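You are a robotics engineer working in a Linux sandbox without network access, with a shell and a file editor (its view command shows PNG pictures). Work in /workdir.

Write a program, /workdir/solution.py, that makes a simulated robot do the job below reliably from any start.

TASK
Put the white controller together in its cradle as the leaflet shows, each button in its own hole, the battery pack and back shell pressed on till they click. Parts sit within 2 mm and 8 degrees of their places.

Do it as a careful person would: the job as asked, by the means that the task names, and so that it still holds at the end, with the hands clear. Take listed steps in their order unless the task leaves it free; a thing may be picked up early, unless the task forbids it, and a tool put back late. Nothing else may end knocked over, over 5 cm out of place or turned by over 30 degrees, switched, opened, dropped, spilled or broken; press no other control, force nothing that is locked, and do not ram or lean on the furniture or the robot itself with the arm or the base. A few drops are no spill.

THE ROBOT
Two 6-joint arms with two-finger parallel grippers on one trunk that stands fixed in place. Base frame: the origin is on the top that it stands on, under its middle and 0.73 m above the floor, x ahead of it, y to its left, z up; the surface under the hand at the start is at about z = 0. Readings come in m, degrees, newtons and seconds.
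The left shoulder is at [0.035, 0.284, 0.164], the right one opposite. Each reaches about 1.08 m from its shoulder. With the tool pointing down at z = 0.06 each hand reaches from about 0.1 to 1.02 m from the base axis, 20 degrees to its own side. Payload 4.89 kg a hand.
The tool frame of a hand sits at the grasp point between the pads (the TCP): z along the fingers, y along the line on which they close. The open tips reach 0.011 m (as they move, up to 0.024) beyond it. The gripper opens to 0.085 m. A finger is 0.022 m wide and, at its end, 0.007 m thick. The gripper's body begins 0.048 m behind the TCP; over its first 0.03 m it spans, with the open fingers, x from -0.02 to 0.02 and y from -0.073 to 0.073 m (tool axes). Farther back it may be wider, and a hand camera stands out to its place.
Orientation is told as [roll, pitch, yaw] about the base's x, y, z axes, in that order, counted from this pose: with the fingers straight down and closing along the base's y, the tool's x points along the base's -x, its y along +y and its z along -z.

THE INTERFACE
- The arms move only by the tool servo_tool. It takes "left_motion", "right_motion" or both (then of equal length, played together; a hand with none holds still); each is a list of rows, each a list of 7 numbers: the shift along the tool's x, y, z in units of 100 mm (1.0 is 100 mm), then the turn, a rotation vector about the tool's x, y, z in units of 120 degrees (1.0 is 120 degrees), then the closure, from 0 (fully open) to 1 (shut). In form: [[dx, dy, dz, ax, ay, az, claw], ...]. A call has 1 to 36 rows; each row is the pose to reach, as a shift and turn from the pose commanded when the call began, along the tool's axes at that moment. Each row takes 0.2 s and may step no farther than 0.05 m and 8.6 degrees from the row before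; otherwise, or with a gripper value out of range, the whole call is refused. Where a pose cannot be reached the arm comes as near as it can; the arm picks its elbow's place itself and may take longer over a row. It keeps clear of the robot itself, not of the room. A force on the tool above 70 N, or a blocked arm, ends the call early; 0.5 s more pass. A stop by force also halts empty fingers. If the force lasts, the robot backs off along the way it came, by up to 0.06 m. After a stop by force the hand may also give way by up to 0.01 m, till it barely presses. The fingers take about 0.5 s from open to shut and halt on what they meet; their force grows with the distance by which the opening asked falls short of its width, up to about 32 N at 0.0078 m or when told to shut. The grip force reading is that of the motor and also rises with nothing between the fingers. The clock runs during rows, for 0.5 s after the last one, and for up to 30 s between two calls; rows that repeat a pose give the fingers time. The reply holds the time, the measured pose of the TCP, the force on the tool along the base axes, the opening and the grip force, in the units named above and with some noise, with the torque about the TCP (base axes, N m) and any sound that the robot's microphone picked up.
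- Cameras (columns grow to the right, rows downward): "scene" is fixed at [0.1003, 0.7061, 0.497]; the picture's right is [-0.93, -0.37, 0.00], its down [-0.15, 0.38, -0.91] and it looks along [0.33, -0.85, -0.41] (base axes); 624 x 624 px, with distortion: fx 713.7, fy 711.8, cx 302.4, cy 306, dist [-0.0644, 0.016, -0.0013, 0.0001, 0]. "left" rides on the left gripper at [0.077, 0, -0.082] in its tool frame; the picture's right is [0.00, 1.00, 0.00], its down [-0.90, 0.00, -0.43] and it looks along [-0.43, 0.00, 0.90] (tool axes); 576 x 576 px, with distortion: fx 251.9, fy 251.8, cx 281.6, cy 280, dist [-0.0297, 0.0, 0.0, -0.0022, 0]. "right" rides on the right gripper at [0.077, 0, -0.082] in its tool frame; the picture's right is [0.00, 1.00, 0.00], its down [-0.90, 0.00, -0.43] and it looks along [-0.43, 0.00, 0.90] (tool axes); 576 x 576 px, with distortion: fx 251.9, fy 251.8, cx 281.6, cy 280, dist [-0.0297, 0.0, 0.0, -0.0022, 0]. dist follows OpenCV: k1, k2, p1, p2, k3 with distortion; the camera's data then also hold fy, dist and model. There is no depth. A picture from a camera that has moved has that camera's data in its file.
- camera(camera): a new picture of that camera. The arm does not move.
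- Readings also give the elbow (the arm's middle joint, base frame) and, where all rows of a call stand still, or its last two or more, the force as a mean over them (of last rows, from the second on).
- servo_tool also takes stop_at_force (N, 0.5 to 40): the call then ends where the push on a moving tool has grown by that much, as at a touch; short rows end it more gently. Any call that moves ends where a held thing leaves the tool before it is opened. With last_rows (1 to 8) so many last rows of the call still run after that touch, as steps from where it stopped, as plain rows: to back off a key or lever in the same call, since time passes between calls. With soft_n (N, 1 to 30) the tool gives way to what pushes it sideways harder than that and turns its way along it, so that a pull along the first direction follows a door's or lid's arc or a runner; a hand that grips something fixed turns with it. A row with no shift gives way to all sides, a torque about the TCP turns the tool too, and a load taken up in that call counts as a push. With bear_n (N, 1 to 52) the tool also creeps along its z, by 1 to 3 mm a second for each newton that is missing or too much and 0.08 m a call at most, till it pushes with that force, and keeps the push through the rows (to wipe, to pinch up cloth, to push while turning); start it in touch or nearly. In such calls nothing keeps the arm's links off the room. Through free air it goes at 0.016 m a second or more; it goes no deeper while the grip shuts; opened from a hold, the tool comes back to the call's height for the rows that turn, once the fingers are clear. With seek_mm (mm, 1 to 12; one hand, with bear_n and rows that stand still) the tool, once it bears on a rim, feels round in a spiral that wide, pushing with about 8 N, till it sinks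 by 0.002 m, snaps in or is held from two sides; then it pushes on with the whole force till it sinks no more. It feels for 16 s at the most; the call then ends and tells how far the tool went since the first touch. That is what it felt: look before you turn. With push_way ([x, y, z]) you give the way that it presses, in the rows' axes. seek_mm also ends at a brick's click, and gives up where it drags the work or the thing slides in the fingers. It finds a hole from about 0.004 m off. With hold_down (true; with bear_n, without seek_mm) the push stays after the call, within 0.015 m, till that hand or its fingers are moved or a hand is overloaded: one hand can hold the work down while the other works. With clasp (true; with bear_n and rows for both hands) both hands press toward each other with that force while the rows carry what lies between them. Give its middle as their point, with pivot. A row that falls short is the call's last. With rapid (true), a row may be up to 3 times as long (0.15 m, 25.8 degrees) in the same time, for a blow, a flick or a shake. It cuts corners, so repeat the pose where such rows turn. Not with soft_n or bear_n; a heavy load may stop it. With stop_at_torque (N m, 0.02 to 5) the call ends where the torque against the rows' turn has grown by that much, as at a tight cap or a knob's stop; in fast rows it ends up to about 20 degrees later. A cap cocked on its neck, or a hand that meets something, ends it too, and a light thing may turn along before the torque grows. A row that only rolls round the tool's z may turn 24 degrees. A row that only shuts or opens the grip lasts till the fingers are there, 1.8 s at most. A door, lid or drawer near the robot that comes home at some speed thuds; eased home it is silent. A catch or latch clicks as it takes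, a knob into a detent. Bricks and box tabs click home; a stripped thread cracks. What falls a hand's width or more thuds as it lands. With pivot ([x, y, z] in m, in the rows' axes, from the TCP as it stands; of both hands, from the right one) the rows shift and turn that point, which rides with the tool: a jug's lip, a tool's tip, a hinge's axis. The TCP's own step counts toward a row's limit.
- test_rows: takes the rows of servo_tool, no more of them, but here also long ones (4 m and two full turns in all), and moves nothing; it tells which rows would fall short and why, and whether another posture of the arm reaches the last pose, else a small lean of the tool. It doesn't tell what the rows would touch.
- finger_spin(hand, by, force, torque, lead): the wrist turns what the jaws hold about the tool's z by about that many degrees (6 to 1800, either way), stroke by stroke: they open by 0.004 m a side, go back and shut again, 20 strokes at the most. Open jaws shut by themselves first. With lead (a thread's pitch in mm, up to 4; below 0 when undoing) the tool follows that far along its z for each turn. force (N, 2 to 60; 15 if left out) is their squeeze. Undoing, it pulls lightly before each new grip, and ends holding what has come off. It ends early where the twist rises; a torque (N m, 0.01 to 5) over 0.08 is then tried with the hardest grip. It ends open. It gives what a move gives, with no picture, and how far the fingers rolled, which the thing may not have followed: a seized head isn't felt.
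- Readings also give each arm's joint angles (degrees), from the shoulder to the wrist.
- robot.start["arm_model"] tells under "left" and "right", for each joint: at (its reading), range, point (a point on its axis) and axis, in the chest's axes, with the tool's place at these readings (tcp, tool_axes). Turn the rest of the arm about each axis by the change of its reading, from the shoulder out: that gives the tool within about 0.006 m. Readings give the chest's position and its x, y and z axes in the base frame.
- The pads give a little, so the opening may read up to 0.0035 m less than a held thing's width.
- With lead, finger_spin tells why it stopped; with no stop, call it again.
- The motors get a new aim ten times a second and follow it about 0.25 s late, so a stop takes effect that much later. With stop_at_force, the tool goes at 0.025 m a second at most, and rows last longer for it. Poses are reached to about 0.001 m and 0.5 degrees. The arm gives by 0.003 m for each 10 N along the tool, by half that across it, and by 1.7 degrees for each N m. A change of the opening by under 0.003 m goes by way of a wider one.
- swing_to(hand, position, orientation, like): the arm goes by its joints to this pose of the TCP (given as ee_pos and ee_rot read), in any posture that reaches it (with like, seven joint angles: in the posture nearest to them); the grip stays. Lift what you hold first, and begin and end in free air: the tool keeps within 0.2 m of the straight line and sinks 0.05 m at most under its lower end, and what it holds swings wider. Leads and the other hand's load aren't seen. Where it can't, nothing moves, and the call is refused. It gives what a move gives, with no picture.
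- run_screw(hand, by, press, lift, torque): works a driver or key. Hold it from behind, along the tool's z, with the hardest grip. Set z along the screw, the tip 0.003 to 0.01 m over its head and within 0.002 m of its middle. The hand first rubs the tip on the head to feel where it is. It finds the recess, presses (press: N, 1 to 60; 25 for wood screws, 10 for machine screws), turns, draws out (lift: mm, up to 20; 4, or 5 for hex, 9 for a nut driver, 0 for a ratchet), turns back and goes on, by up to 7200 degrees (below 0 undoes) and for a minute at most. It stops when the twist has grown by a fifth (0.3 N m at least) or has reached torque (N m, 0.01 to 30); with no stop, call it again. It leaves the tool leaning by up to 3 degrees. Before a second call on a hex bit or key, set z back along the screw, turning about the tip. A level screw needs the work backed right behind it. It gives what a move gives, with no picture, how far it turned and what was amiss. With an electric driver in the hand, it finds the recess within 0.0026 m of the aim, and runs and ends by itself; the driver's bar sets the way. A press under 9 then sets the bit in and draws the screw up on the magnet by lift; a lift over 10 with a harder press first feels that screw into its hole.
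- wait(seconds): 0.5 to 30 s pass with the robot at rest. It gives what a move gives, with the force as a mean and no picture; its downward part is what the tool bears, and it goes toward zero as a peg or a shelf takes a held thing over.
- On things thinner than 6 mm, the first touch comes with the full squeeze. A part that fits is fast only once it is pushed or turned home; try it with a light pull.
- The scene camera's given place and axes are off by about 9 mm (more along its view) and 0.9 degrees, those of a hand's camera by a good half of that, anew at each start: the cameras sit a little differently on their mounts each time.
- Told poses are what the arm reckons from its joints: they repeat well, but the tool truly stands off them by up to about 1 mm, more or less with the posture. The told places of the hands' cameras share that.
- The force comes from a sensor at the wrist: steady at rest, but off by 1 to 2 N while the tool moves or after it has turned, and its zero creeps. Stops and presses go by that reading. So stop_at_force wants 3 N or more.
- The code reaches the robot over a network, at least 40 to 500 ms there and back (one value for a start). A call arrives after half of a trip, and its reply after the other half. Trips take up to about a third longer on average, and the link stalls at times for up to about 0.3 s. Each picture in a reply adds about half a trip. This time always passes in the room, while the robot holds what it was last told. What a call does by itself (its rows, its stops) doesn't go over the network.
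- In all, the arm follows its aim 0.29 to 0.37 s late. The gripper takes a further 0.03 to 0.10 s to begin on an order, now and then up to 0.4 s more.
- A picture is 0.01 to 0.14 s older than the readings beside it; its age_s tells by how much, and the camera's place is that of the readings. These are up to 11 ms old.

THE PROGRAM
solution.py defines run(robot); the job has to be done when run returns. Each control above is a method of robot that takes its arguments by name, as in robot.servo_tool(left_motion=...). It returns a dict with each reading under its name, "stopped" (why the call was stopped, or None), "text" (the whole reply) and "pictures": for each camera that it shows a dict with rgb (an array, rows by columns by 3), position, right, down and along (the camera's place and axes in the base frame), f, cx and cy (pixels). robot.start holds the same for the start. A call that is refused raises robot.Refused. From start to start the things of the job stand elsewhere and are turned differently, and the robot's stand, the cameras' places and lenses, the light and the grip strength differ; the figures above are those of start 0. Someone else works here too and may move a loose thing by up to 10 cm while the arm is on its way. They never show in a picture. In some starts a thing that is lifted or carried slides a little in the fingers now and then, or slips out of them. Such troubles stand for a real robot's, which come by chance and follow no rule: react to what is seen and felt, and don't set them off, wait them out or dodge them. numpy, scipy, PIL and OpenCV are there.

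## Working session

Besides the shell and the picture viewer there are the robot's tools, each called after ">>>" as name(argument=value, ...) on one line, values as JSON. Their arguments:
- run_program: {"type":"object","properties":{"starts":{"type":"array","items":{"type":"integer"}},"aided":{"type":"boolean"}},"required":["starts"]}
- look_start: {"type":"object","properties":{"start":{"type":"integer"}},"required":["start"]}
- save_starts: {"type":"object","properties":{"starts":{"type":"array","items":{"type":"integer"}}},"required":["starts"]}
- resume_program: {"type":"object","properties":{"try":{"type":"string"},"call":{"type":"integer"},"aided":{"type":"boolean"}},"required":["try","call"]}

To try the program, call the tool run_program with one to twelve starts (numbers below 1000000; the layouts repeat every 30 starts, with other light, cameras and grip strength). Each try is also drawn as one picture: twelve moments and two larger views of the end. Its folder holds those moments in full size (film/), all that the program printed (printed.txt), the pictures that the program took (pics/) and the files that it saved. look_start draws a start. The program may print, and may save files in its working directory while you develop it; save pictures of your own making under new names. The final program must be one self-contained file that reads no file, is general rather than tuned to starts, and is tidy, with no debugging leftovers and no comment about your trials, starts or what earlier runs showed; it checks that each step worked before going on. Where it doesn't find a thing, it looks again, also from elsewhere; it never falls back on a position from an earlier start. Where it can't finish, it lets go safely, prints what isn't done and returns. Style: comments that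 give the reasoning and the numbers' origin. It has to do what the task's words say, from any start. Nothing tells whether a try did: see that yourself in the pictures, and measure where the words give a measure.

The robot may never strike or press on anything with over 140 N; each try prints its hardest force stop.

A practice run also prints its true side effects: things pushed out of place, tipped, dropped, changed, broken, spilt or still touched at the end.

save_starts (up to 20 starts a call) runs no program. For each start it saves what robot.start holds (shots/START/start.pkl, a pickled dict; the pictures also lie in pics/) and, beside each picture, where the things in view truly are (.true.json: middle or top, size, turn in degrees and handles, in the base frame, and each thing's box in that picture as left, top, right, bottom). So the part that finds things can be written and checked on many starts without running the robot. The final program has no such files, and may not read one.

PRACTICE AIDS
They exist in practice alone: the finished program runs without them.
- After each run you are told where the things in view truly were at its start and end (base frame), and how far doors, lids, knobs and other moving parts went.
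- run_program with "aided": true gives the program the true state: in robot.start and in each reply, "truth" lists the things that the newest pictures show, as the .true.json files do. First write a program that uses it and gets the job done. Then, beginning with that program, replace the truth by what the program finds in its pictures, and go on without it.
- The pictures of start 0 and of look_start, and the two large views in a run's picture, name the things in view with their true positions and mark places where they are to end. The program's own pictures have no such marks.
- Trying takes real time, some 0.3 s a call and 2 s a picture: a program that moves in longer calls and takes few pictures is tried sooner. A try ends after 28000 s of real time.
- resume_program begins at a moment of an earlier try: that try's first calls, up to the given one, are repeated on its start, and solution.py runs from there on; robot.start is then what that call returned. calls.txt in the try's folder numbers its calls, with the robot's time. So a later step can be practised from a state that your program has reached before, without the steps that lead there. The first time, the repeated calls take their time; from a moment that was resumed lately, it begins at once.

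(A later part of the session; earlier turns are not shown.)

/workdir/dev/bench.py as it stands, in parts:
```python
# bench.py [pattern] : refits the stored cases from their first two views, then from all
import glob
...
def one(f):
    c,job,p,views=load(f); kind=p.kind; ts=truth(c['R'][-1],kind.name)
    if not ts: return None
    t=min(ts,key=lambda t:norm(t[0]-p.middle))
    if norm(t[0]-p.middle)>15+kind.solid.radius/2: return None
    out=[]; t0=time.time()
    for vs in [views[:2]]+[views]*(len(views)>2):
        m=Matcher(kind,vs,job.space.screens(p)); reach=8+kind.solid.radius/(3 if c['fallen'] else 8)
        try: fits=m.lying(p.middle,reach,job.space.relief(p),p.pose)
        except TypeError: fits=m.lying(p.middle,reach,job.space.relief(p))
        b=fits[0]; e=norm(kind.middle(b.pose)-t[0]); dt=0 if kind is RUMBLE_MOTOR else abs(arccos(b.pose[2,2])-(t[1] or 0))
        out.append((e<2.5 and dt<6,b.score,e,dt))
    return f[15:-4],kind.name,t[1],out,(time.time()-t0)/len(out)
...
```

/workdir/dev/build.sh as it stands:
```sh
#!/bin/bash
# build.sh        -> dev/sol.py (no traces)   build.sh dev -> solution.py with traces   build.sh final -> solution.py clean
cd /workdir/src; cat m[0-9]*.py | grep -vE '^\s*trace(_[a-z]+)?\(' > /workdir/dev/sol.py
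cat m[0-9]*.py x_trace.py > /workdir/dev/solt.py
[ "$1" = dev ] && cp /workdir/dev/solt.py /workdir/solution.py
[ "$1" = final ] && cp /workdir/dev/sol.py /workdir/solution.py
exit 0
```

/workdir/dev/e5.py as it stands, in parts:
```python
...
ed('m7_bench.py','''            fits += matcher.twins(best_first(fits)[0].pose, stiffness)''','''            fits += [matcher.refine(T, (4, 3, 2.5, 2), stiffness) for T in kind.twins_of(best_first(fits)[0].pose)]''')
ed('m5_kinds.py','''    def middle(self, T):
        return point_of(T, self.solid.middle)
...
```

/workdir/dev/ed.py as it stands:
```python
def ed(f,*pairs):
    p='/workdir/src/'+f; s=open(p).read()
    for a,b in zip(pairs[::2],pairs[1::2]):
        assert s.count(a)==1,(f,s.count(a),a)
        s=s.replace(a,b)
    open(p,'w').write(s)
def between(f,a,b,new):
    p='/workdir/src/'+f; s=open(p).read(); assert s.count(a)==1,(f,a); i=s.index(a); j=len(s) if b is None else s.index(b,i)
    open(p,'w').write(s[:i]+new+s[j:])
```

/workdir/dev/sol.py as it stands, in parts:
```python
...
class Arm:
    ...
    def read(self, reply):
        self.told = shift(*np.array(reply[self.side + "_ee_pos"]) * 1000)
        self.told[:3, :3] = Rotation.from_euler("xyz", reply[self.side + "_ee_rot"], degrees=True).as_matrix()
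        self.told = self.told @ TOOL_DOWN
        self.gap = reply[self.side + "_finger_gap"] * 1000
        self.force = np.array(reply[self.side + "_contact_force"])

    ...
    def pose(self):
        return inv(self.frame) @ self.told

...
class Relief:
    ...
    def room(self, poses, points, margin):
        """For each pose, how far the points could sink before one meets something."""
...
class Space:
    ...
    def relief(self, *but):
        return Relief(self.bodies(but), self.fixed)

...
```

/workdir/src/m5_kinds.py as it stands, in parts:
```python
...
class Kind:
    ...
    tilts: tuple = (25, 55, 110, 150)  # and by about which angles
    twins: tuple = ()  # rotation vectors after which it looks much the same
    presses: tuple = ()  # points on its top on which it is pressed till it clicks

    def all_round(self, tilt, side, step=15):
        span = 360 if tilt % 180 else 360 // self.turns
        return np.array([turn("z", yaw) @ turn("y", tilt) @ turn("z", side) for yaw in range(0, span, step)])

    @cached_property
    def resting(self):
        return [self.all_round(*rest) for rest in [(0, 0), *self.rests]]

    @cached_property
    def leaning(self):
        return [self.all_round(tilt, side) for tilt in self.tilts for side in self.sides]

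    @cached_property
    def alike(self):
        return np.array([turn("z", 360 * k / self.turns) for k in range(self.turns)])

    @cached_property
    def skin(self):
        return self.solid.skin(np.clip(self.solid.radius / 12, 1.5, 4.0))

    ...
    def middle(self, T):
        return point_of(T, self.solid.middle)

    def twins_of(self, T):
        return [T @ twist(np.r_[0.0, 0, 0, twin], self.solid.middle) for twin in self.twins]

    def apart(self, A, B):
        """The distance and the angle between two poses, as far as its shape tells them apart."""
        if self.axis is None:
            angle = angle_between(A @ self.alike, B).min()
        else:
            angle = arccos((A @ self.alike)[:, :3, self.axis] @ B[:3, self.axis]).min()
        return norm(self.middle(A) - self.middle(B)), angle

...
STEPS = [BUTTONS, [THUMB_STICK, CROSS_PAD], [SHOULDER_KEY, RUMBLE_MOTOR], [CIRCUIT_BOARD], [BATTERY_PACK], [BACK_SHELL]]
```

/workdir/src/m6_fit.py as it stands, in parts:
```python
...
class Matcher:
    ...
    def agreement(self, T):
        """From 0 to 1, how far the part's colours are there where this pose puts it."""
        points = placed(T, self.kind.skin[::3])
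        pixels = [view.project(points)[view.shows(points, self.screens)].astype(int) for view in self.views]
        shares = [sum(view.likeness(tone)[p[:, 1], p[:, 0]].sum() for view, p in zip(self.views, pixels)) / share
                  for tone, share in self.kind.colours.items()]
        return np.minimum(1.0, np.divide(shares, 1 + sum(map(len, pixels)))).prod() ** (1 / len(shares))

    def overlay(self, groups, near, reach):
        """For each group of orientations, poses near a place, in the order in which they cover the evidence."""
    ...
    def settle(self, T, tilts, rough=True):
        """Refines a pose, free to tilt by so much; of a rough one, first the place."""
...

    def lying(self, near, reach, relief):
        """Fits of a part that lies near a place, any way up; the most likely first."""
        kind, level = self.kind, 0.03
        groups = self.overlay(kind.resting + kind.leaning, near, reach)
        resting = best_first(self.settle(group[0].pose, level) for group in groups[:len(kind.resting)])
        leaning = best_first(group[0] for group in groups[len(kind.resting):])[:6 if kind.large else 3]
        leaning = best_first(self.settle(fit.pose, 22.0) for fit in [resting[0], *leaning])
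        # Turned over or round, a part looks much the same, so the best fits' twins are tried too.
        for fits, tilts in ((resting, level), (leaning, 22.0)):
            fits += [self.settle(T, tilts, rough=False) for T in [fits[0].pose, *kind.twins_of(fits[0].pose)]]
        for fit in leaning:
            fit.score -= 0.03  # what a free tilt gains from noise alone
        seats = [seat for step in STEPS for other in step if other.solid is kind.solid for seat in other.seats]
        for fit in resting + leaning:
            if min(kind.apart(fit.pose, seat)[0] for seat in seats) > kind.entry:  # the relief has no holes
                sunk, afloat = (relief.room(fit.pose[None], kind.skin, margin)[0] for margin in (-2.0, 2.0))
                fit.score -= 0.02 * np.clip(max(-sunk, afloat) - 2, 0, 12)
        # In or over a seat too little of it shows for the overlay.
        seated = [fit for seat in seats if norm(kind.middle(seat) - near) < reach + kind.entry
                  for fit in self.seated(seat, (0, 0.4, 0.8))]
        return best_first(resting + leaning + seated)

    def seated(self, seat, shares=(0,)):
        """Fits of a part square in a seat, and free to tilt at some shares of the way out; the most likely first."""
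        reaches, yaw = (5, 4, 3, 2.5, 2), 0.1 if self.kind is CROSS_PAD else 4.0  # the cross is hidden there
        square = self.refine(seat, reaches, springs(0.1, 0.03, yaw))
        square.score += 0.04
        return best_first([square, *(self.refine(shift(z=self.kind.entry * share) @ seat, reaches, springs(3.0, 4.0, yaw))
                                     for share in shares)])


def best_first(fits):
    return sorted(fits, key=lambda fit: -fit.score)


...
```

```bash
cd /workdir/dev && cat > e10.py <<'E'
from ed import *
import re
s=open('/workdir/src/m6_fit.py').read()
a=s.index('    def lying(self'); b=s.index('    def seated(self')
s=s[:a]+'''    def lying(self, near, reach, relief, guesses=(), thorough=False):
        """Fits of a part that lies near a place, any way up; the most likely first."""
        kind, level = self.kind, 0.03
        groups = self.overlay(kind.resting + (kind.tumbled if thorough else kind.leaning), near, reach)
        resting = best_first(self.settle(group[0].pose, level) for group in groups[:len(kind.resting)])
        leaning = best_first(group[0] for group in groups[len(kind.resting):])[:14 if thorough else 6 if kind.large else 3]
        leaning = best_first(self.settle(T, 22.0) for T in [*guesses, *(fit.pose for fit in [resting[0], *leaning])])
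        # Turned over or round, a part looks much the same, so the best fits' twins are tried too.
        for fits, tilts in ((resting, level), (leaning, 22.0)):
            fits += [self.settle(T, tilts, rough=False) for T in [fits[0].pose, *kind.twins_of(fits[0].pose)]]
        for fit in leaning:
            fit.score -= 0.03  # what a free tilt gains from noise alone
        seats = self.empty_seats()
        for fit in resting + leaning:
            if all(kind.apart(fit.pose, seat)[0] > kind.entry for seat in seats):  # the relief has no holes
                sunk, afloat = (relief.room(fit.pose[None], kind.skin, margin)[0] for margin in (-2.0, 2.0))
                fit.score -= 0.02 * np.clip(max(-sunk, afloat) - 2, 0, 12)
        # In or over a seat too little of it shows for the overlay.
        fits = resting + leaning + [fit for seat in seats if norm(kind.middle(seat) - near) < reach + kind.entry
                                    for fit in self.seated(seat, (0, 0.4, 0.8))]
        for fit in fits:  # edges without its colours are some other thing's
            fit.score -= max(0.0, 0.6 - 3 * self.agreement(fit.pose))
        return best_first(fits)

    def empty_seats(self):
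        """The seats that the part could have fallen into, its own or not."""
        return [seat for step in STEPS for kind in step if kind.solid is self.solid for seat in kind.seats
                if not any(solid is self.solid and kind.apart(T, seat)[0] < 3 for solid, T, _ in self.screens)]

'''+s[b:]
open('/workdir/src/m6_fit.py','w').write(s)
ed('m5_kinds.py','''    @cached_property
    def alike(self):''','''    @cached_property
    def tumbled(self):
        """Like `leaning` but closer together, for a part that has fallen among other things."""
        sides = range(0, 360 // self.turns, 30) if self.axis is None else (0,)
        return [self.all_round(tilt, side) for tilt in range(10, 60 if self.large else 180, 20) for side in sides]

    @cached_property
    def alike(self):''')
E
python e10.py && ./build.sh && python - <<'E'
s=open('bench.py').read()
a=s.index('        try: fits'); b=s.index('        b=fits[0]')
s=s[:a]+'''        fits=m.lying(p.middle,reach,job.space.relief(p),[p.pose])
        if fits[0].score<0.65: fits=best_first(fits+m.lying(p.middle,reach,job.space.relief(p),[fits[0].pose],True))
'''+s[b:]
open('bench.py','w').write(s)
E
timeout 570 python bench.py
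```

```text
017_start14_213 purple button 90 BAD s0.46 e1.3 dt16
017_start14_220 purple button 90 BAD s0.34 e7.1 dt46
017_start14_377 rumble motor 27 BAD s0.34 e2.9 dt0 | ok  s0.81 e1.1 dt0
017_start17_170 shoulder key 87 BAD s0.93 e18.3 dt66
017_start6_117 thumb stick 77 ok  s0.43 e1.1 dt0 | ok  s0.46 e0.9 dt0
017_start6_145 cross pad 53 ok  s0.57 e0.6 dt0 | ok  s0.47 e0.7 dt0
017_start7_347 circuit board 45 BAD s0.34 e18.0 dt45 | ok  s0.92 e0.7 dt0
175 bad first 5 bad last 3 mean score 0.776 time 1.3
```

```bash
cd /workdir && for k in "back shell" "circuit board" "battery" "thumb stick" "cross pad"; do echo "$k: $(grep -h "agree [0-9.]* $k" runs/01[4-7]*/log.txt | awk '{for(i=1;i<NF;i++){if($i=="score")s=$(i+1); if($i=="agree")a=$(i+1)} if(s>0.5) print a}' | sort -n | head -14 | tr '\n' ' ')"; done; grep -h -B1 "not where it was seen" runs/01[4-6]*/log.txt | grep measured | awk '{for(i=1;i<NF;i++){if($i=="score")s=$(i+1); if($i=="agree"){a=$(i+1);n=$(i+2)}} printf "%s/%s/%s ",n,s,a}'
```

```text
back shell: 0.93 0.94 0.97 0.98 0.99 1.00 1.00 1.00 1.00 1.00 1.00 1.00 1.00 1.00 
circuit board: 0.26 0.73 0.76 0.82 0.83 0.84 0.84 0.84 0.86 0.87 0.89 0.94 0.97 0.98 
battery: 1.00 1.00 1.00 1.00 1.00 1.00 1.00 1.00 1.00 1.00 1.00 1.00 1.00 1.00 
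thumb stick: 0.34 0.41 0.45 0.49 0.49 0.50 0.50 0.52 0.53 0.53 0.54 0.54 0.55 0.57 
cross pad: 0.39 0.51 0.55 0.55 0.56 0.56 0.60 0.60 0.65 0.65 0.68 0.72 0.74 0.74 
shoulder/0.42/0.00 back/0.15/0.49 shoulder/0.41/0.00 shoulder/0.09/0.00 rumble/0.10/0.00 rumble/0.26/0.00 circuit/0.20/0.02 teal/0.03/0.00 orange/0.14/0.00 purple/0.05/0.00 cross/0.12/1.00 battery/0.09/0.00 pink/0.01/0.00 thumb/0.13/0.00 thumb/0.07/0.00 back/0.17/0.42 circuit/0.14/0.00 battery/0.14/0.00 back/0.32/0.00 back/0.44/1.00 shoulder/0.05/0.00 shoulder/0.01/0.00 rumble/0.09/0.00 rumble/0.17/0.00 circuit/0.05/0.02 teal/0.03/0.00 rumble/0.64/0.15 rumble/0.72/0.10 shoulder/0.13/0.00 teal/0.14/0.00 pink/0.20/0.00 purple/0.15/0.00 orange/0.15/0.00 thumb/0.12/0.00 thumb/0.14/0.00 cross/0.16/0.05 shoulder/0.25/0.00 shoulder/0.06/0.00 shoulder/0.15/0.00 teal/0.07/0.00 pink/0.02/0.00 
```

```bash
cd /workdir; ls; wc -l src/*; cat src/m7_bench.py
```

```text
cases
dev
pics
runs
shots
solution.py
src
start0
v
   175 src/m0_head.py
   136 src/m1_shapes.py
   315 src/m2_kin.py
   191 src/m3_move.py
   289 src/m4_view.py
   176 src/m5_kinds.py
   265 src/m6_fit.py
   270 src/m7_bench.py
   187 src/m8_plan.py
   220 src/m9_job.py
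    61 src/x_collect.py
    27 src/x_probe.py
    81 src/x_trace.py
  2393 total


# --------------------------------------------------------------- what lies where

class Part:
    def __init__(self, kind):
        self.kind = kind
        self.pose = None  # None while it is in a hand or has to be looked for
        self.in_hand = None  # its pose in the tool frame
        self.seat = None  # the number of the seat that it was seen to sit in
        self.last_seen = None
        self.clicked = False
        self.fallen = False  # whether it has slipped from the fingers and not been measured since
        self.moves = self.setbacks = 0
        self.tried = []  # (arm, tool pose) with which it was taken before

    @property
    def middle(self):
        return self.kind.middle(self.pose)

    @property
    def done(self):
        return self.clicked if self.kind.presses else self.seat is not None

    @property
    def astray(self):
        """Whether it lies in the shell but in no seat."""
        return self.seat is None and self.pose is not None and over_shell(self.middle)

    def found(self, pose):
        """Notes a measured pose, and its seat if it is in one: the task's 2 mm and 8 degrees, less what pictures may err."""
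        if self.kind is RUMBLE_MOTOR:
            pose = pose @ twist(np.r_[0, 0, 0, np.degrees(np.arctan2(-pose[2, 1], pose[2, 2])), 0, 0], MOTOR.middle)
        misses = [self.kind.apart(pose, seat) for seat in self.kind.seats]
        self.pose, self.last_seen, self.fallen = pose, self.kind.middle(pose), False
        self.seat = next((k for k, (distance, angle) in enumerate(misses) if distance < 1.6 and angle < 6), None)
        trace('JUDGE', self.kind.name, self.seat, min(misses))

    def latch(self):
        self.found(self.kind.seats[0])
        self.clicked = True

    def lose(self, place):
        self.pose = self.in_hand = self.seat = None
        self.last_seen = place


class Bench:
    """Keeps track of the parts, by looking."""

    # Large and gaudy parts are told first; those that could be taken for one another compete.
    RIVALS = [[BACK_SHELL], [CIRCUIT_BOARD], [SHOULDER_KEY], BUTTONS, [BATTERY_PACK, RUMBLE_MOTOR, CROSS_PAD, THUMB_STICK]]
    # Where the left camera is aimed, to see the work board and what is round it, and then the rest of the bench.
    NEAR = [(130, 90), (130, 300), (-70, 300), (-100, 110)]
    FAR = [(-130, 30), (-170, 200), (-80, 420), (100, 440), (250, 330), (170, 180), (0, 170), (0, 20)]

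    def __init__(self, rig):
        self.rig, self.space = rig, rig.space
        self.parts = self.space.parts = [Part(kind) for step in STEPS for kind in step for _ in kind.seats]
        self.barren = []  # (kind, place) where a close look found no such part

    def missing(self, kind):
        return [part for part in self.parts if part.kind is kind and part.pose is None and part.in_hand is None]

    def snap(self, arm):
        view = View(arm, self.rig.robot.camera(camera=arm.side)["pictures"][arm.side])
        trace_view(view, self)
        if self.space.leaflet is not None:
            view.backdrop = backdrop(view, self.space)
        return view

    def gauge(self, view, slack=1.0):
        """Places a view's camera by the shell's edges, which takes out the arm's own error; False if they don't fit."""
        held = [(arm.load.kind.solid, arm.pose @ arm.load.in_hand, 3.0) for arm in self.rig.arms if arm.load]
        share, _ = gauge(view, slack, held + [(solid, T, 1.0) for solid, T in self.space.bodies()])
        trace('gauged', view.arm.side, share, point_of(view.pose @ inv(inv(view.arm.frame) @ view.told @ view.arm.mount), (0, 0, 45)) - (0, 0, 45))
        if share < 0.6:
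            view.reckon()
        return share >= 0.6

    def look(self, arms, targets, distance, slant, views=(), screens=()):
        """A picture of some points, from another side than the given views."""
        arm = self.rig.aim(arms, targets, distance, slant, [view.eye for view in views], screens)
        if arm is None:
            raise Setback("no camera can be brought to look at ({:.0f}, {:.0f})".format(*np.ravel(targets)))
        return self.snap(arm)

    def take_bearings(self):
        """Finds the shell, calibrates both cameras on it, and finds the leaflet and the parts."""
        rig = self.rig
        for arm in rig.arms:
            rig.slide(arm, shift(z=max(0, 340 - arm.pose[2, 3])) @ arm.pose, 40)  # above the 265 mm leaflet
            arm.frame, arm.mount = np.eye(4), CAMERA_MOUNT
        self.space.furnish(None)
        for aside, lean in ((210, 10), (150, 20), (280, 20), (210, 0)):
            for arm in rig.arms:
                rig.travel(arm, arm.mirror @ shift(300, -aside, 340) @ arm.mirror @ turn("y", lean) @ TOOL_DOWN)
                rig.slide(arm, shift(z=-70) @ arm.pose, 40)
            first = [self.snap(arm) for arm in rig.arms]
            share, frame = max(map(spot_shell, first), key=lambda found: found[0])
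            if share > 0.62:  # 0.8 of the edges fit on the shell, 0.4 on anything else
                break
        else:
            raise Setback("the front shell is not to be seen")
        for view in first:
            view.arm.frame = frame
            view.reckon()
            view.arm.white = white_of([view])
        self.space.furnish(find_leaflet(first) @ shift(-12))  # nearer, by what the uncalibrated cameras may err
        for arm in rig.arms:
            views, sightings = [], []
            for slant in (10, 58, 58, 58, 35, 45, 20):
                views.append(self.look([arm], (-10, 0, 40), 145, slant, views))
                share, information = gauge(views[-1], 24.0)
                if share > 0.7:
                    sightings.append((views[-1], information))
                    calibrate(arm, sightings)
                    trace('calib', arm.side, share, arm.frame[:3, 3])
                    if len(sightings) >= 4:
                        break
            else:
                raise Setback(f"the {arm.side} camera could not be calibrated on the shell")
            arm.white = white_of([view for view, _ in sightings])
        views = self.sweep(self.NEAR) + [view.renewed() for view in first]
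        self.space.furnish(find_leaflet(views))
        for view in views:
            view.backdrop = backdrop(view, self.space)
        self.identify(views)

    def survey(self, arms, places, slant=12):
        """Wide pictures of those of the places that a camera gets to."""
        views = []
        for place in places:
            with suppress(Setback):
                views.append(self.look(arms, (*place, 10), 245, slant))
        return views

    def sweep(self, places, slant=12):
        return [view for arm in self.rig.arms[::-1]
                for view in self.survey([arm], np.multiply(places, (1, -arm.mirror[1, 1])), slant)]

    def identify(self, views, on_others=False):
        """Gives the missing parts their poses, as far as these views show them beside, or else on, the known parts."""
        chart = Chart(views, self.space.relief() if on_others else self.space.fixed)
        feet = [point_of(inv(arm.frame) @ arm.mirror, share * arm.shoulder) for arm in self.rig.arms for share in (0, 1)]
        for kinds in self.RIVALS:
            relief, found = self.space.relief(), []
            for kind in filter(self.missing, kinds):
                free = (relief.under(chart.points) > self.space.fixed.under(chart.points)) == on_others
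                free &= chart.points[..., 0] > feet[0][0]  # behind the robot's feet the table ends
                for place, radius in [*zip(feet, (75, 82) * 2), *((place, 15) for each, place in self.barren if each is kind)]:
                    free &= norm((chart.points - place)[..., :2], axis=-1) > radius
                if not any(part.moves for part in self.missing(kind)):  # the shell is empty at first
                    free &= ~over_shell(chart.points)
                known = [part.pose for part in self.parts if part.kind is kind and part.pose is not None]
                for place in islice(chart.spots(kind, free, known), 2 * len(self.missing(kind)) + 2):
                    matcher = Matcher(kind, chart.best_views(place), self.space.screens())
                    fit = matcher.lying(place, 8 + kind.solid.radius / 5, relief)[0]
                    found.append((fit.score * matcher.agreement(fit.pose) ** 0.5, kind, fit.pose))
            for merit, kind, pose in sorted(found, key=lambda each: -each[0]):
                taken = any(solid.distance(point_of(inv(T), kind.middle(pose))) < 2 for solid, T in self.space.bodies())
                if merit > (0.42 if on_others else 0.3) and not taken and self.missing(kind):
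                    self.missing(kind)[0].pose = pose
                    trace_part('identified %.2f' % merit, kind, pose, self)

    def search(self, part):
        """Looks for a missing part: round where it was last seen, then all over the bench, then from other sides."""
        def around(offsets):
            return self.survey(self.rig.arms, part.last_seen[:2] + offsets)

        rounds = [lambda: self.sweep(self.NEAR), lambda: self.sweep(self.FAR), lambda: self.sweep(self.NEAR + self.FAR, 40)]
        if part.last_seen is not None:
            rounds = [lambda: around([(0, 0)]), lambda: around([(70, 0), (-50, 70), (-50, -70)]), *rounds]
        for pictures in rounds:
            if views := pictures():
                self.identify(views)
                self.identify(views, on_others=True)
            if part.pose is not None:
                return
        self.barren.clear()
        raise Setback(f"the {part.kind.name} is nowhere to be seen")

    def measure(self, part):
        """Finds a part's pose exactly, with close pictures until one way of lying clearly fits best."""
        if part.pose is None:
            self.search(part)
        kind, views, screens, relief = part.kind, [], self.space.screens(part), self.space.relief(part)
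        targets = placed(part.pose, kind.solid.middle + 0.3 * np.ptp(kind.solid.corners, axis=0) * spread(*[(1, 2)] * 3))
        reach = 8 + kind.solid.radius / (3 if part.fallen else 8)
        # The cross pad's arms show only from low down, under its disc.
        for slant in (62, 62, 62, 30) if kind is CROSS_PAD else (45, 45, 20, 55):
            views.append(self.look(self.rig.arms, targets, 75 + kind.solid.radius, slant, views, screens))
            if norm(part.middle[:2]) < 110:
                self.gauge(views[-1])
            if len(views) > 1:
                best, *others = Matcher(kind, views, screens).lying(part.middle, reach, relief)
                rival = max([fit.score for fit in others if kind.apart(fit.pose, best.pose)[1] > 12], default=0)
                agreement = Matcher(kind, views[-1:], screens).agreement(best.pose)
                trace_part('measured %d score %.2f rival %.2f agree %.2f' % (len(views), best.score, rival, agreement), kind, best.pose, self)
                if agreement < 0.1 or best.score > max(0.55, rival + 0.04):
                    break
        twin = any(solid is kind.solid and kind.apart(T, best.pose)[0] < 6 for solid, T in self.space.bodies([part]))
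        if agreement < 0.2 or best.score < 0.45 or twin:
            self.barren.append((kind, part.middle))
            part.lose(part.middle)
            raise Setback(f"the {kind.name} is not where it was seen")
        part.found(best.pose)

    def measure_held(self, arm):
        """Measures the part in a hand with that hand's camera and the other's; False if it cannot be made out."""
        part, kind = arm.load, arm.load.kind
        low = placed(arm.pose @ part.in_hand, kind.solid.middle * (1, 1, 0.5) + spread((3, 2), (3, 2), 0))
        self.rig.aim([arm.other], low, 130 + kind.solid.radius / 2, 58, [point_of(arm.pose, arm.mount[:3, 3])],
                     [(arm.hand.in_sight, arm.pose, 1.5)], beside=True)
        guess, views = arm.pose @ part.in_hand, [self.snap(arm), self.snap(arm.other)]
        if norm(guess[:2, 3]) < 90 and not any([self.gauge(view) or self.gauge(view, 4.0) for view in views]):
            return False
        matcher = Matcher(kind, views)
        # Between the pads a part can only slide along them and swivel.
        axes = np.kron(np.eye(2), arm.pose[:3, :3])
        stiffness = axes @ np.diag(np.array([5.0, 1.0, 5.0, 0.5, 10.0, 10.0 if kind is CROSS_PAD else 0.5]) ** -2) @ axes.T
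        slid = matcher.shuffle(guess, spread((6, 9), 0, (6, 9), 0, (24, 9), 0) @ axes.T)
        fits = [matcher.refine(T, (4, 3, 2.5, 2, 2), stiffness) for T in (guess, slid)]
        fits[0].score += 0.04  # mostly it has not slid
        if kind is CROSS_PAD:
            fits += [matcher.refine(T, (4, 3, 2.5, 2), stiffness) for T in kind.twins_of(best_first(fits)[0].pose)]
        fits = best_first(fits)
        trace('held', kind.name, [round(f.score, 2) for f in fits], 'doubt %.2f' % fits[0].doubt, 'moved', difference(fits[0].pose @ shift(*kind.solid.middle), guess @ shift(*kind.solid.middle)) @ axes, 'gap %.1f' % arm.gap)
        trace_part('held', kind, fits[0].pose, self)
        if fits[0].score < 0.45:
            return False
        part.in_hand = inv(arm.pose) @ kind.unspun(fits[0].pose, guess)
        # One camera alone can tell that a part has not slid, but not how far it has.
        return fits[0].doubt < 0.6 or kind.apart(fits[0].pose, guess)[0] < 2.5

    def check(self, part, views):
        """Notes whether a part that should be in a seat is there in these views."""
        kind = part.kind
        matcher = Matcher(kind, views, self.space.screens(part))
        fit = matcher.seated(min(kind.seats, key=lambda seat: kind.apart(part.pose, seat)))[0]
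        trace_part('check score %.2f doubt %.2f agree %.2f' % (fit.score, fit.doubt, matcher.agreement(fit.pose)), kind, fit.pose, self)
        part.seat = None
        if fit.score > 0.45 and matcher.agreement(fit.pose) > 0.2:
            part.found(fit.pose)

    def review(self):
        """Looks whether the loose work board has slid, and whether what is seated and in sight still is."""
        middle, arms = (-10, 0, 40), self.rig.arms
        first = self.look(arms, middle, 150, 30)
        camera = first.pose
        if self.gauge(first, 24.0):
            slid = flattened(camera @ inv(first.pose), RIM)
        else:
            wide = self.look(arms, middle, 280, 5)
            share, frame = spot_shell(wide)
            slid = flattened(inv(wide.arm.frame) @ frame, RIM) if share > 0.62 else np.eye(4)
        if norm(difference(slid, np.eye(4))) > 2.0:  # more than the arm errs
            trace('BOARD SLID', difference(slid, np.eye(4)))
            for arm in arms:
                arm.frame = arm.frame @ slid
            self.space.furnish(inv(slid) @ self.space.leaflet)
            first = self.look(arms, middle, 150, 30)
            self.gauge(first)
        views = [first, self.look(arms, middle, 150, 30, [first])]
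        self.gauge(views[1])
        for part in self.parts:
            if part.seat is not None and not part.clicked and not self.space.covered(part):
                points = placed(part.pose, part.kind.skin)
                if all(view.shows(points, self.space.screens(part)).mean() > 0.15 for view in views):
                    self.check(part, views)
```

```bash
cd /workdir; cat src/m9_job.py; cat src/x_trace.py
```

```text
# ------------------------------------------------------------------------ the job

class Job:
    SETBACKS, MOVES = 12, 14  # a part is given up after so many of either
    TIME = 4000.0  # seconds; four times what the job takes

    def __init__(self, robot):
        self.rig = Rig(robot)
        self.space = self.rig.space
        self.bench = Bench(self.rig)
        self.planner = Planner(self.rig)
        self.in_doubt = False  # whether the shell has to be looked over before the next part is taken

    def take(self, part, stance):
        rig, arm, kind = self.rig, stance.arm, part.kind
        trace_plan(stance)
        part.moves += 1
        part.tried.append((arm, stance.tool))
        if not rig.travel(arm, rig.above(arm, stance.tool, stance.opening), stance.opening, [stance.tool]):
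            raise Setback(f"there is no free way to the {kind.name}")
        # It may have been moved meanwhile.
        matcher = Matcher(kind, [self.bench.snap(arm)], self.space.screens(part))
        fit = matcher.refine(part.pose, (5, 4, 3, 2), np.diag([0.1, 0.1, 1e4, 1e4, 1e4, 1e4]))
        moved = fit.pose[:2, 3] - part.pose[:2, 3]
        trace('recheck', 'score %.2f agree %.2f' % (fit.score, matcher.agreement(fit.pose)), moved)
        if matcher.agreement(fit.pose) < 0.1 or fit.score < 0.35 or norm(moved) > 2.5:
            raise Setback(f"the {kind.name} no longer lies as it did")
        short = rig.lower(arm, shift(*moved) @ stance.tool)
        if short > 2.5:
            raise Setback(f"the fingers met something {short:.0f} mm before the {kind.name}")
        rig.fingers(arm, 0)
        trace('shut', arm.gap, stance.width, arm.force)
        if abs((gap := arm.gap) - stance.width) > 2.5:
            rig.fingers(arm, stance.opening)
            raise Setback(f"the fingers shut to {gap:.0f} mm, not on the {kind.name}'s {stance.width:.0f}")
        miss = point_of(inv(arm.pose), kind.middle(fit.pose)) - point_of(inv(stance.tool), part.middle)
        part.in_hand = shift(miss[0], 0, miss[2]) @ inv(stance.tool) @ part.pose  # the pads centre it
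        part.pose, part.seat, arm.load = None, None, part
        rig.rise(arm)

    def deliver(self, arm, due):
        """Puts the held part in its seat if the grip allows it and it is seen well, or else on the work board."""
        rig, part = self.rig, arm.load
        for sites in self.planner.sites(part, arm.pose @ part.in_hand, self.space.relief(), due):
            stance, site = self.planner.best_put(arm, sites)
            for _ in range(3):
                if not stance.arm or not rig.travel(arm, rig.above(arm, stance.tool), then=[stance.tool]):
                    trace('no put', site and site.seat, stance.cost)
                    break
                if not self.bench.measure_held(arm) and site.seat is not None:
                    break
                stance, _ = self.planner.best_put(arm, [site])
                if stance.arm and angle_between(stance.tool, arm.pose) < 12:
                    return self.put(stance, site)
        raise Setback(f"there is no way to put the {part.kind.name} down")

    def put(self, stance, site):
        rig, arm, part = self.rig, stance.arm, stance.arm.load
        pose = site.poses[angle_between(site.poses, stance.tool @ part.in_hand).argmin()]
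        clicks = rig.clicks
        rig.slide(arm, rig.above(arm, stance.tool))
        if site.seat is None:
            rig.lower(arm, stance.tool)
        else:
            self.insert(arm, stance.tool, pose)
        part.in_hand, part.pose, arm.load = None, pose, None
        rig.fingers(arm, stance.opening)
        rig.rise(arm)
        if site.seat is not None:
            rig.slide(arm, shift(z=15) @ arm.pose, opening=OPEN)
            views = [self.bench.snap(each) for each in (arm, arm.other)]
            self.bench.check(part, [view for view in views if self.bench.gauge(view)] or views)
            if part.kind.presses and rig.clicks > clicks:
                part.latch()
            # A step is looked over before the next one covers it.
            self.in_doubt |= not any(part.kind in step and other.kind in step for step in STEPS for other in self.due())

    def insert(self, arm, goal, seat):
        """Lowers the held part into its guides. After a setback it is aimed a little aside, each time another way."""
        rig, part, kind = self.rig, arm.load, arm.load.kind
        aside = point_of(turn("z", 137 * part.setbacks), (0.7 * (part.setbacks > 1), 0, kind.entry + 2))
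        over = shift(*aside) @ seat @ inv(part.in_hand)
        rig.lower(arm, over, 0.0)
        rig.trim(arm, over)
        for _ in range(3):  # at a stop the hand gives way along the lead-in, so it goes on from there
            start = arm.pose[2, 3] - goal[2, 3]
            short = rig.lower(arm, shift(z=-start) @ arm.pose, kind.entry + 1, 9.0)
            if short < 1.2 or short > start - 0.3:
                break
        height = (arm.pose @ part.in_hand)[2, 3] - seat[2, 3]
        if short > 1.2 and height > kind.drop:
            raise Setback(f"the {kind.name} stopped {height:.1f} mm above its seat")

    def press(self, part):
        """Presses on a part with the shut fingers, on one spot after another, till it clicks; False if it doesn't."""
        rig, clicks = self.rig, self.rig.clicks
        arm = min(rig.arms, key=lambda arm: norm(arm.pose[:2, 3]))
        for force, spot in product((12, 30), part.kind.presses):
            tool = shift(*point_of(part.pose, spot)) @ TOOL_DOWN @ shift(z=-tip_reach(0))
            if rig.travel(arm, rig.above(arm, tool, 0), 0, [tool]):
                rig.lower(arm, tool, 4.0, 4.0)
                rig.run(arm, [arm.pose] * 6, bear_n=force)
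                trace('press', spot, force, arm.force, arm.pose[2, 3] - tool[2, 3], rig.clicks - clicks)
                rig.rise(arm)
            if rig.clicks > clicks:
                part.latch()
                return True
        return False

    def nudge(self, part, stance, motion):
        """Draws a part along by its top. The arm gives, so aiming 1.5 mm too deep presses with about 4 N."""
        rig, arm = self.rig, stance.arm
        part.moves += 1
        self.in_doubt = True
        trace('NUDGE', part.kind.name, arm.side, difference(motion @ part.pose, part.pose), 'lean %.0f' % arccos(-stance.tool[2, 2]))
        if rig.travel(arm, rig.above(arm, stance.tool, 0), 0, [stance.tool]):
            rig.lower(arm, stance.tool, force=3.0)
            start = shift(z=-1.5) @ arm.pose
            rig.run(arm, [start, *line(start, motion @ start, 2.0, 2.0), motion @ start], stop_at_force=10.0)
            trace('nudged', arm.force, difference(arm.pose, motion @ start))
            rig.rise(arm)

    def due(self):
        """The parts that are left of the first step that is not finished."""
        left = [[part for part in self.bench.parts if part.kind in step and not part.done] for step in STEPS]
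        return next(filter(None, left), [])

    def advance(self, part):
        """One move towards having a part in its seat: its own, or that of a part that is in the way."""
        self.bench.measure(part)
        seat = part.kind.seats[0]
        in_guides = norm((part.pose - seat)[:2, 3]) < 1.8 and part.kind.apart(part.pose, seat)[1] < 8
        if part.done or (in_guides and self.press(part)):
            return
        for chosen in [part, *self.planner.neighbours(part)]:
            if chosen is not part:
                self.bench.measure(chosen)
            if stance := self.planner.plan(chosen, chosen in self.due()):
                self.take(chosen, stance)
                return self.deliver(stance.arm, chosen in self.due())
        if not (plan := self.planner.nudge(part)):
            raise Setback(f"there is no room to take the {part.kind.name}")
        self.nudge(part, *plan)

    def regain(self):
        """Brings both hands into free air and notes what has left them; gives the arm that holds a part, if any."""
        for arm in self.rig.arms:
            if arm.load is not None and arm.gap < 3:
                part, arm.load = arm.load, None
                pose = arm.pose @ part.in_hand
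                part.lose(part.kind.middle(pose))
                part.fallen = True
                if part.kind.solid.radius > 25:  # a large, flat part lands about as it fell
                    part.pose = shift(z=-self.space.relief().room(pose[None], part.kind.skin, -4.0)[0]) @ pose
                self.rig.fingers(arm, 10)
            self.rig.rise(arm)
        for part in [part for part in self.bench.parts if part.clicked][self.rig.clicks:]:  # its catch popped open
            part.clicked = False
        return next((arm for arm in self.rig.arms if arm.load), None)

    def assemble(self):
        try:
            self.bench.take_bearings()
        except Setback:
            self.bench.take_bearings()
        while due := self.due():
            # What has fallen, or lies askew in the shell, comes first. A part that gives trouble waits for the others.
            urgent = [part for part in self.bench.parts if part.fallen or part.astray]
            part = min(urgent + due, key=lambda part: (not part.fallen, part.setbacks // 2))
            doubted = self.in_doubt
            try:
                if holder := self.regain():
                    part = holder.load
                    self.deliver(holder, part in due and part.setbacks % 4 != 3)
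                elif part.fallen:  # it may hide other parts
                    trace('=== seek', part.kind.name)
                    self.bench.measure(part)
                elif self.in_doubt:
                    self.in_doubt = False
                    trace('=== review')
                    self.bench.review()
                else:
                    trace('=== advance', part.kind.name)
                    self.advance(part)
                if part.moves > self.MOVES:
                    raise Setback(f"the {part.kind.name} does not stay in its seat")
            except Setback as setback:
                trace('!!! SETBACK', setback)
                self.in_doubt |= not doubted
                part.setbacks += 1
                if part.setbacks > self.SETBACKS:
                    raise
            if self.rig.time > self.TIME and self.due():
                raise Setback("it takes too long")

    def withdraw(self):
        """Sets down what is still held, and takes both hands clear."""
        rig = self.rig
        for arm in rig.arms:
            if arm.load is not None:
                arm.load = None
                rig.lower(arm, shift(z=tip_reach(arm.gap) - arm.pose[2, 3]) @ arm.pose, force=3.0)
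                rig.fingers(arm, arm.gap + 6)
            rig.rise(arm)
            rig.slide(arm, shift(z=20) @ arm.pose)
        for arm in rig.arms:
            rig.go(arm, arm.rests()[0], OPEN)


def run(robot):
    job = Job(robot)
    for stage in (job.assemble, job.withdraw):
        try:
            stage()
        except Setback as setback:
            print(f"Stopped: {setback}.")
    left = [part.kind.name for part in job.bench.parts if not part.done]
    print("Not in place: " + ", ".join(left) if left else "The controller is put together.")


import pickle, time, traceback
np.set_printoptions(suppress=True, linewidth=200, precision=2)
_T = dict(t=0, truth=None, n=0, t0=time.time())
def trace(*a):
    with open('log.txt', 'a') as f: print('%4.0f/%4.0f' % (_T['t'], time.time() - _T['t0']), *[('%.2f' % x if isinstance(x, float) else np.array(x) if isinstance(x, (list, tuple)) else x) for x in a], file=f)
def trace_reply(arm, r):
    _T['t'] = r.get('time_s', 0)
    if r['stopped']: trace('  stopped', arm.side, r['stopped'][:90], arm.force)
    for l in r['text'].split('\n'):
        if any(w in l for w in ('heard', 'leant', 'hardest', 'left the', 'out of reach')): trace('  HEARD', l)
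def trace_view(v, bench):
    p = dict(_T['pic']); p['rgb'] = cv2.imencode('.png', p['rgb'])[1]; a = v.arm
    with open('views.pkl', 'ab') as f:
        pickle.dump(dict(n=_T['n'], side=a.side, pic=p, told=a.told, gap=a.gap, other=a.other.told, ogap=a.other.gap, truth=_T['truth'], leaflet=bench.space.leaflet,
                         cal={b.side: (b.frame, b.mount, b.white) for b in (a, a.other)}, parts=[(q.pose, q.in_hand, q.seat) for q in bench.parts],
                         loads={b.side: b.load and bench.parts.index(b.load) for b in (a, a.other)}), f)
    trace('  pic', _T['n'], a.side); _T['n'] += 1
def trace_part(text, kind, pose, bench):
    m = kind.middle(pose); F = inv(bench.rig.arms[0].frame); more = ''
    ts = [t for t in _T['truth'] or [] if t['name'] == kind.name]
    if ts:
        t = min(ts, key=lambda t: norm(point_of(F, np.array(t['centre']) * 1000) - m))
        more = 'TRUE err %s tilt %s yaw %s' % ((m - point_of(F, np.array(t['centre']) * 1000)).round(1), t.get('tilt', 0), t['yaw'])
    trace(text, kind.name, m.round(1), 'tilt %.0f yaw %.0f' % (arccos(pose[2, 2]), np.degrees(np.arctan2(-pose[1, 1], -pose[0, 1]))), more)
def trace_plan(*a):
    if len(a) > 1: a[0].why = a; return
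    take, put, cost, site = a[0].why
    trace('plan', take.arm.side, 'w %.0f' % take.width, 'costs %.1f %.1f %.1f' % (take.cost, put.cost, cost), 'open %.0f %.0f' % (take.opening, put.opening), 'lean %.0f %.0f' % (arccos(-take.tool[2, 2]), arccos(-put.tool[2, 2])), 'seat', site.seat)
class _Spy:
    def __init__(s, r): s._r = r
    def __getattr__(s, k): return getattr(s._r, k)
    def camera(s, camera):
        r = s._r.camera(camera=camera); _T['truth'] = r.get('truth'); _T['pic'] = r['pictures'][camera]; return r
    def test_rows(s, **k):
        r = s._r.test_rows(**k)
        if 'fall short' in r['text']: trace('  test_rows:', list(k), r['text'][:300].replace('\n', ' '))
        return r
_SKIP = {}
_run = run
_DROP = 0
def _drop_test(robot):
    # dev only: every part is let fall once near its seat, to exercise the recovery
    job = Job(_Spy(robot)); rig, b = job.rig, job.bench; Job.SETBACKS = 5; Job.MOVES = 8; Job.TIME = 2300
    rng = np.random.default_rng(int(robot.start['left_ee_pos'][0] * 1e4) + _DROP); dropped = set(); held = b.measure_held; out = []
    def measure_held(arm):
        p = arm.load
        if p not in dropped and over_shell(p.kind.middle(arm.pose @ p.in_hand) * 0.9):
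            dropped.add(p); d = np.zeros(3)
            if rng.random() < 0.6: d = unit((p.last_seen - arm.pose[:3, 3]) * (1, 1, 0)) * rng.uniform(3, 30)
            rig.slide(arm, rig.above(arm, shift(*d) @ arm.pose)); trace('TEST DROP', p.kind.name, d)
            rig.fingers(arm, arm.gap + 5); rig.fingers(arm, 0)
        return held(arm)
    b.measure_held = measure_held
    class Gone(Part):
        done = True; astray = False
    b.take_bearings(); b.take_bearings = lambda: None
    while True:
        try: job.assemble(); break
        except Setback as e:
            bad = [p for p in b.parts if p.setbacks > Job.SETBACKS and not isinstance(p, Gone)]
            trace('!!! GIVEN UP', e); print('given up:', e)
            if not bad: break
            bad[0].__class__ = Gone; bad[0].fallen = False
            if any(a.load for a in rig.arms): job.withdraw()
    job.withdraw(); print([p.kind.name for p in b.parts if not p.done])
def run(robot):
    pickle.dump({k: v for k, v in robot.start.items() if k != 'pictures'}, open('start.pkl', 'wb'))
    Job.TIME = 1700
    try:
        skip = _SKIP.get(tuple(round(v, 4) for v in robot.start['left_ee_pos'][:2]))
        if skip:
            job = Job(_Spy(robot)); todo = [k for st in STEPS[skip[0]:skip[1]] for k in st]
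            STEPS[:] = STEPS[skip[0]:skip[1]]; Job.SETBACKS = 4
            try: job.assemble()
            finally: job.withdraw()
        elif _DROP: _drop_test(robot)
        else: _run(_Spy(robot))
    except Exception: trace(traceback.format_exc()); print(traceback.format_exc()[-300:])
    import resource; trace('END PEAK MB', resource.getrusage(0).ru_maxrss // 1024, 'cpu', round(time.process_time()))
```

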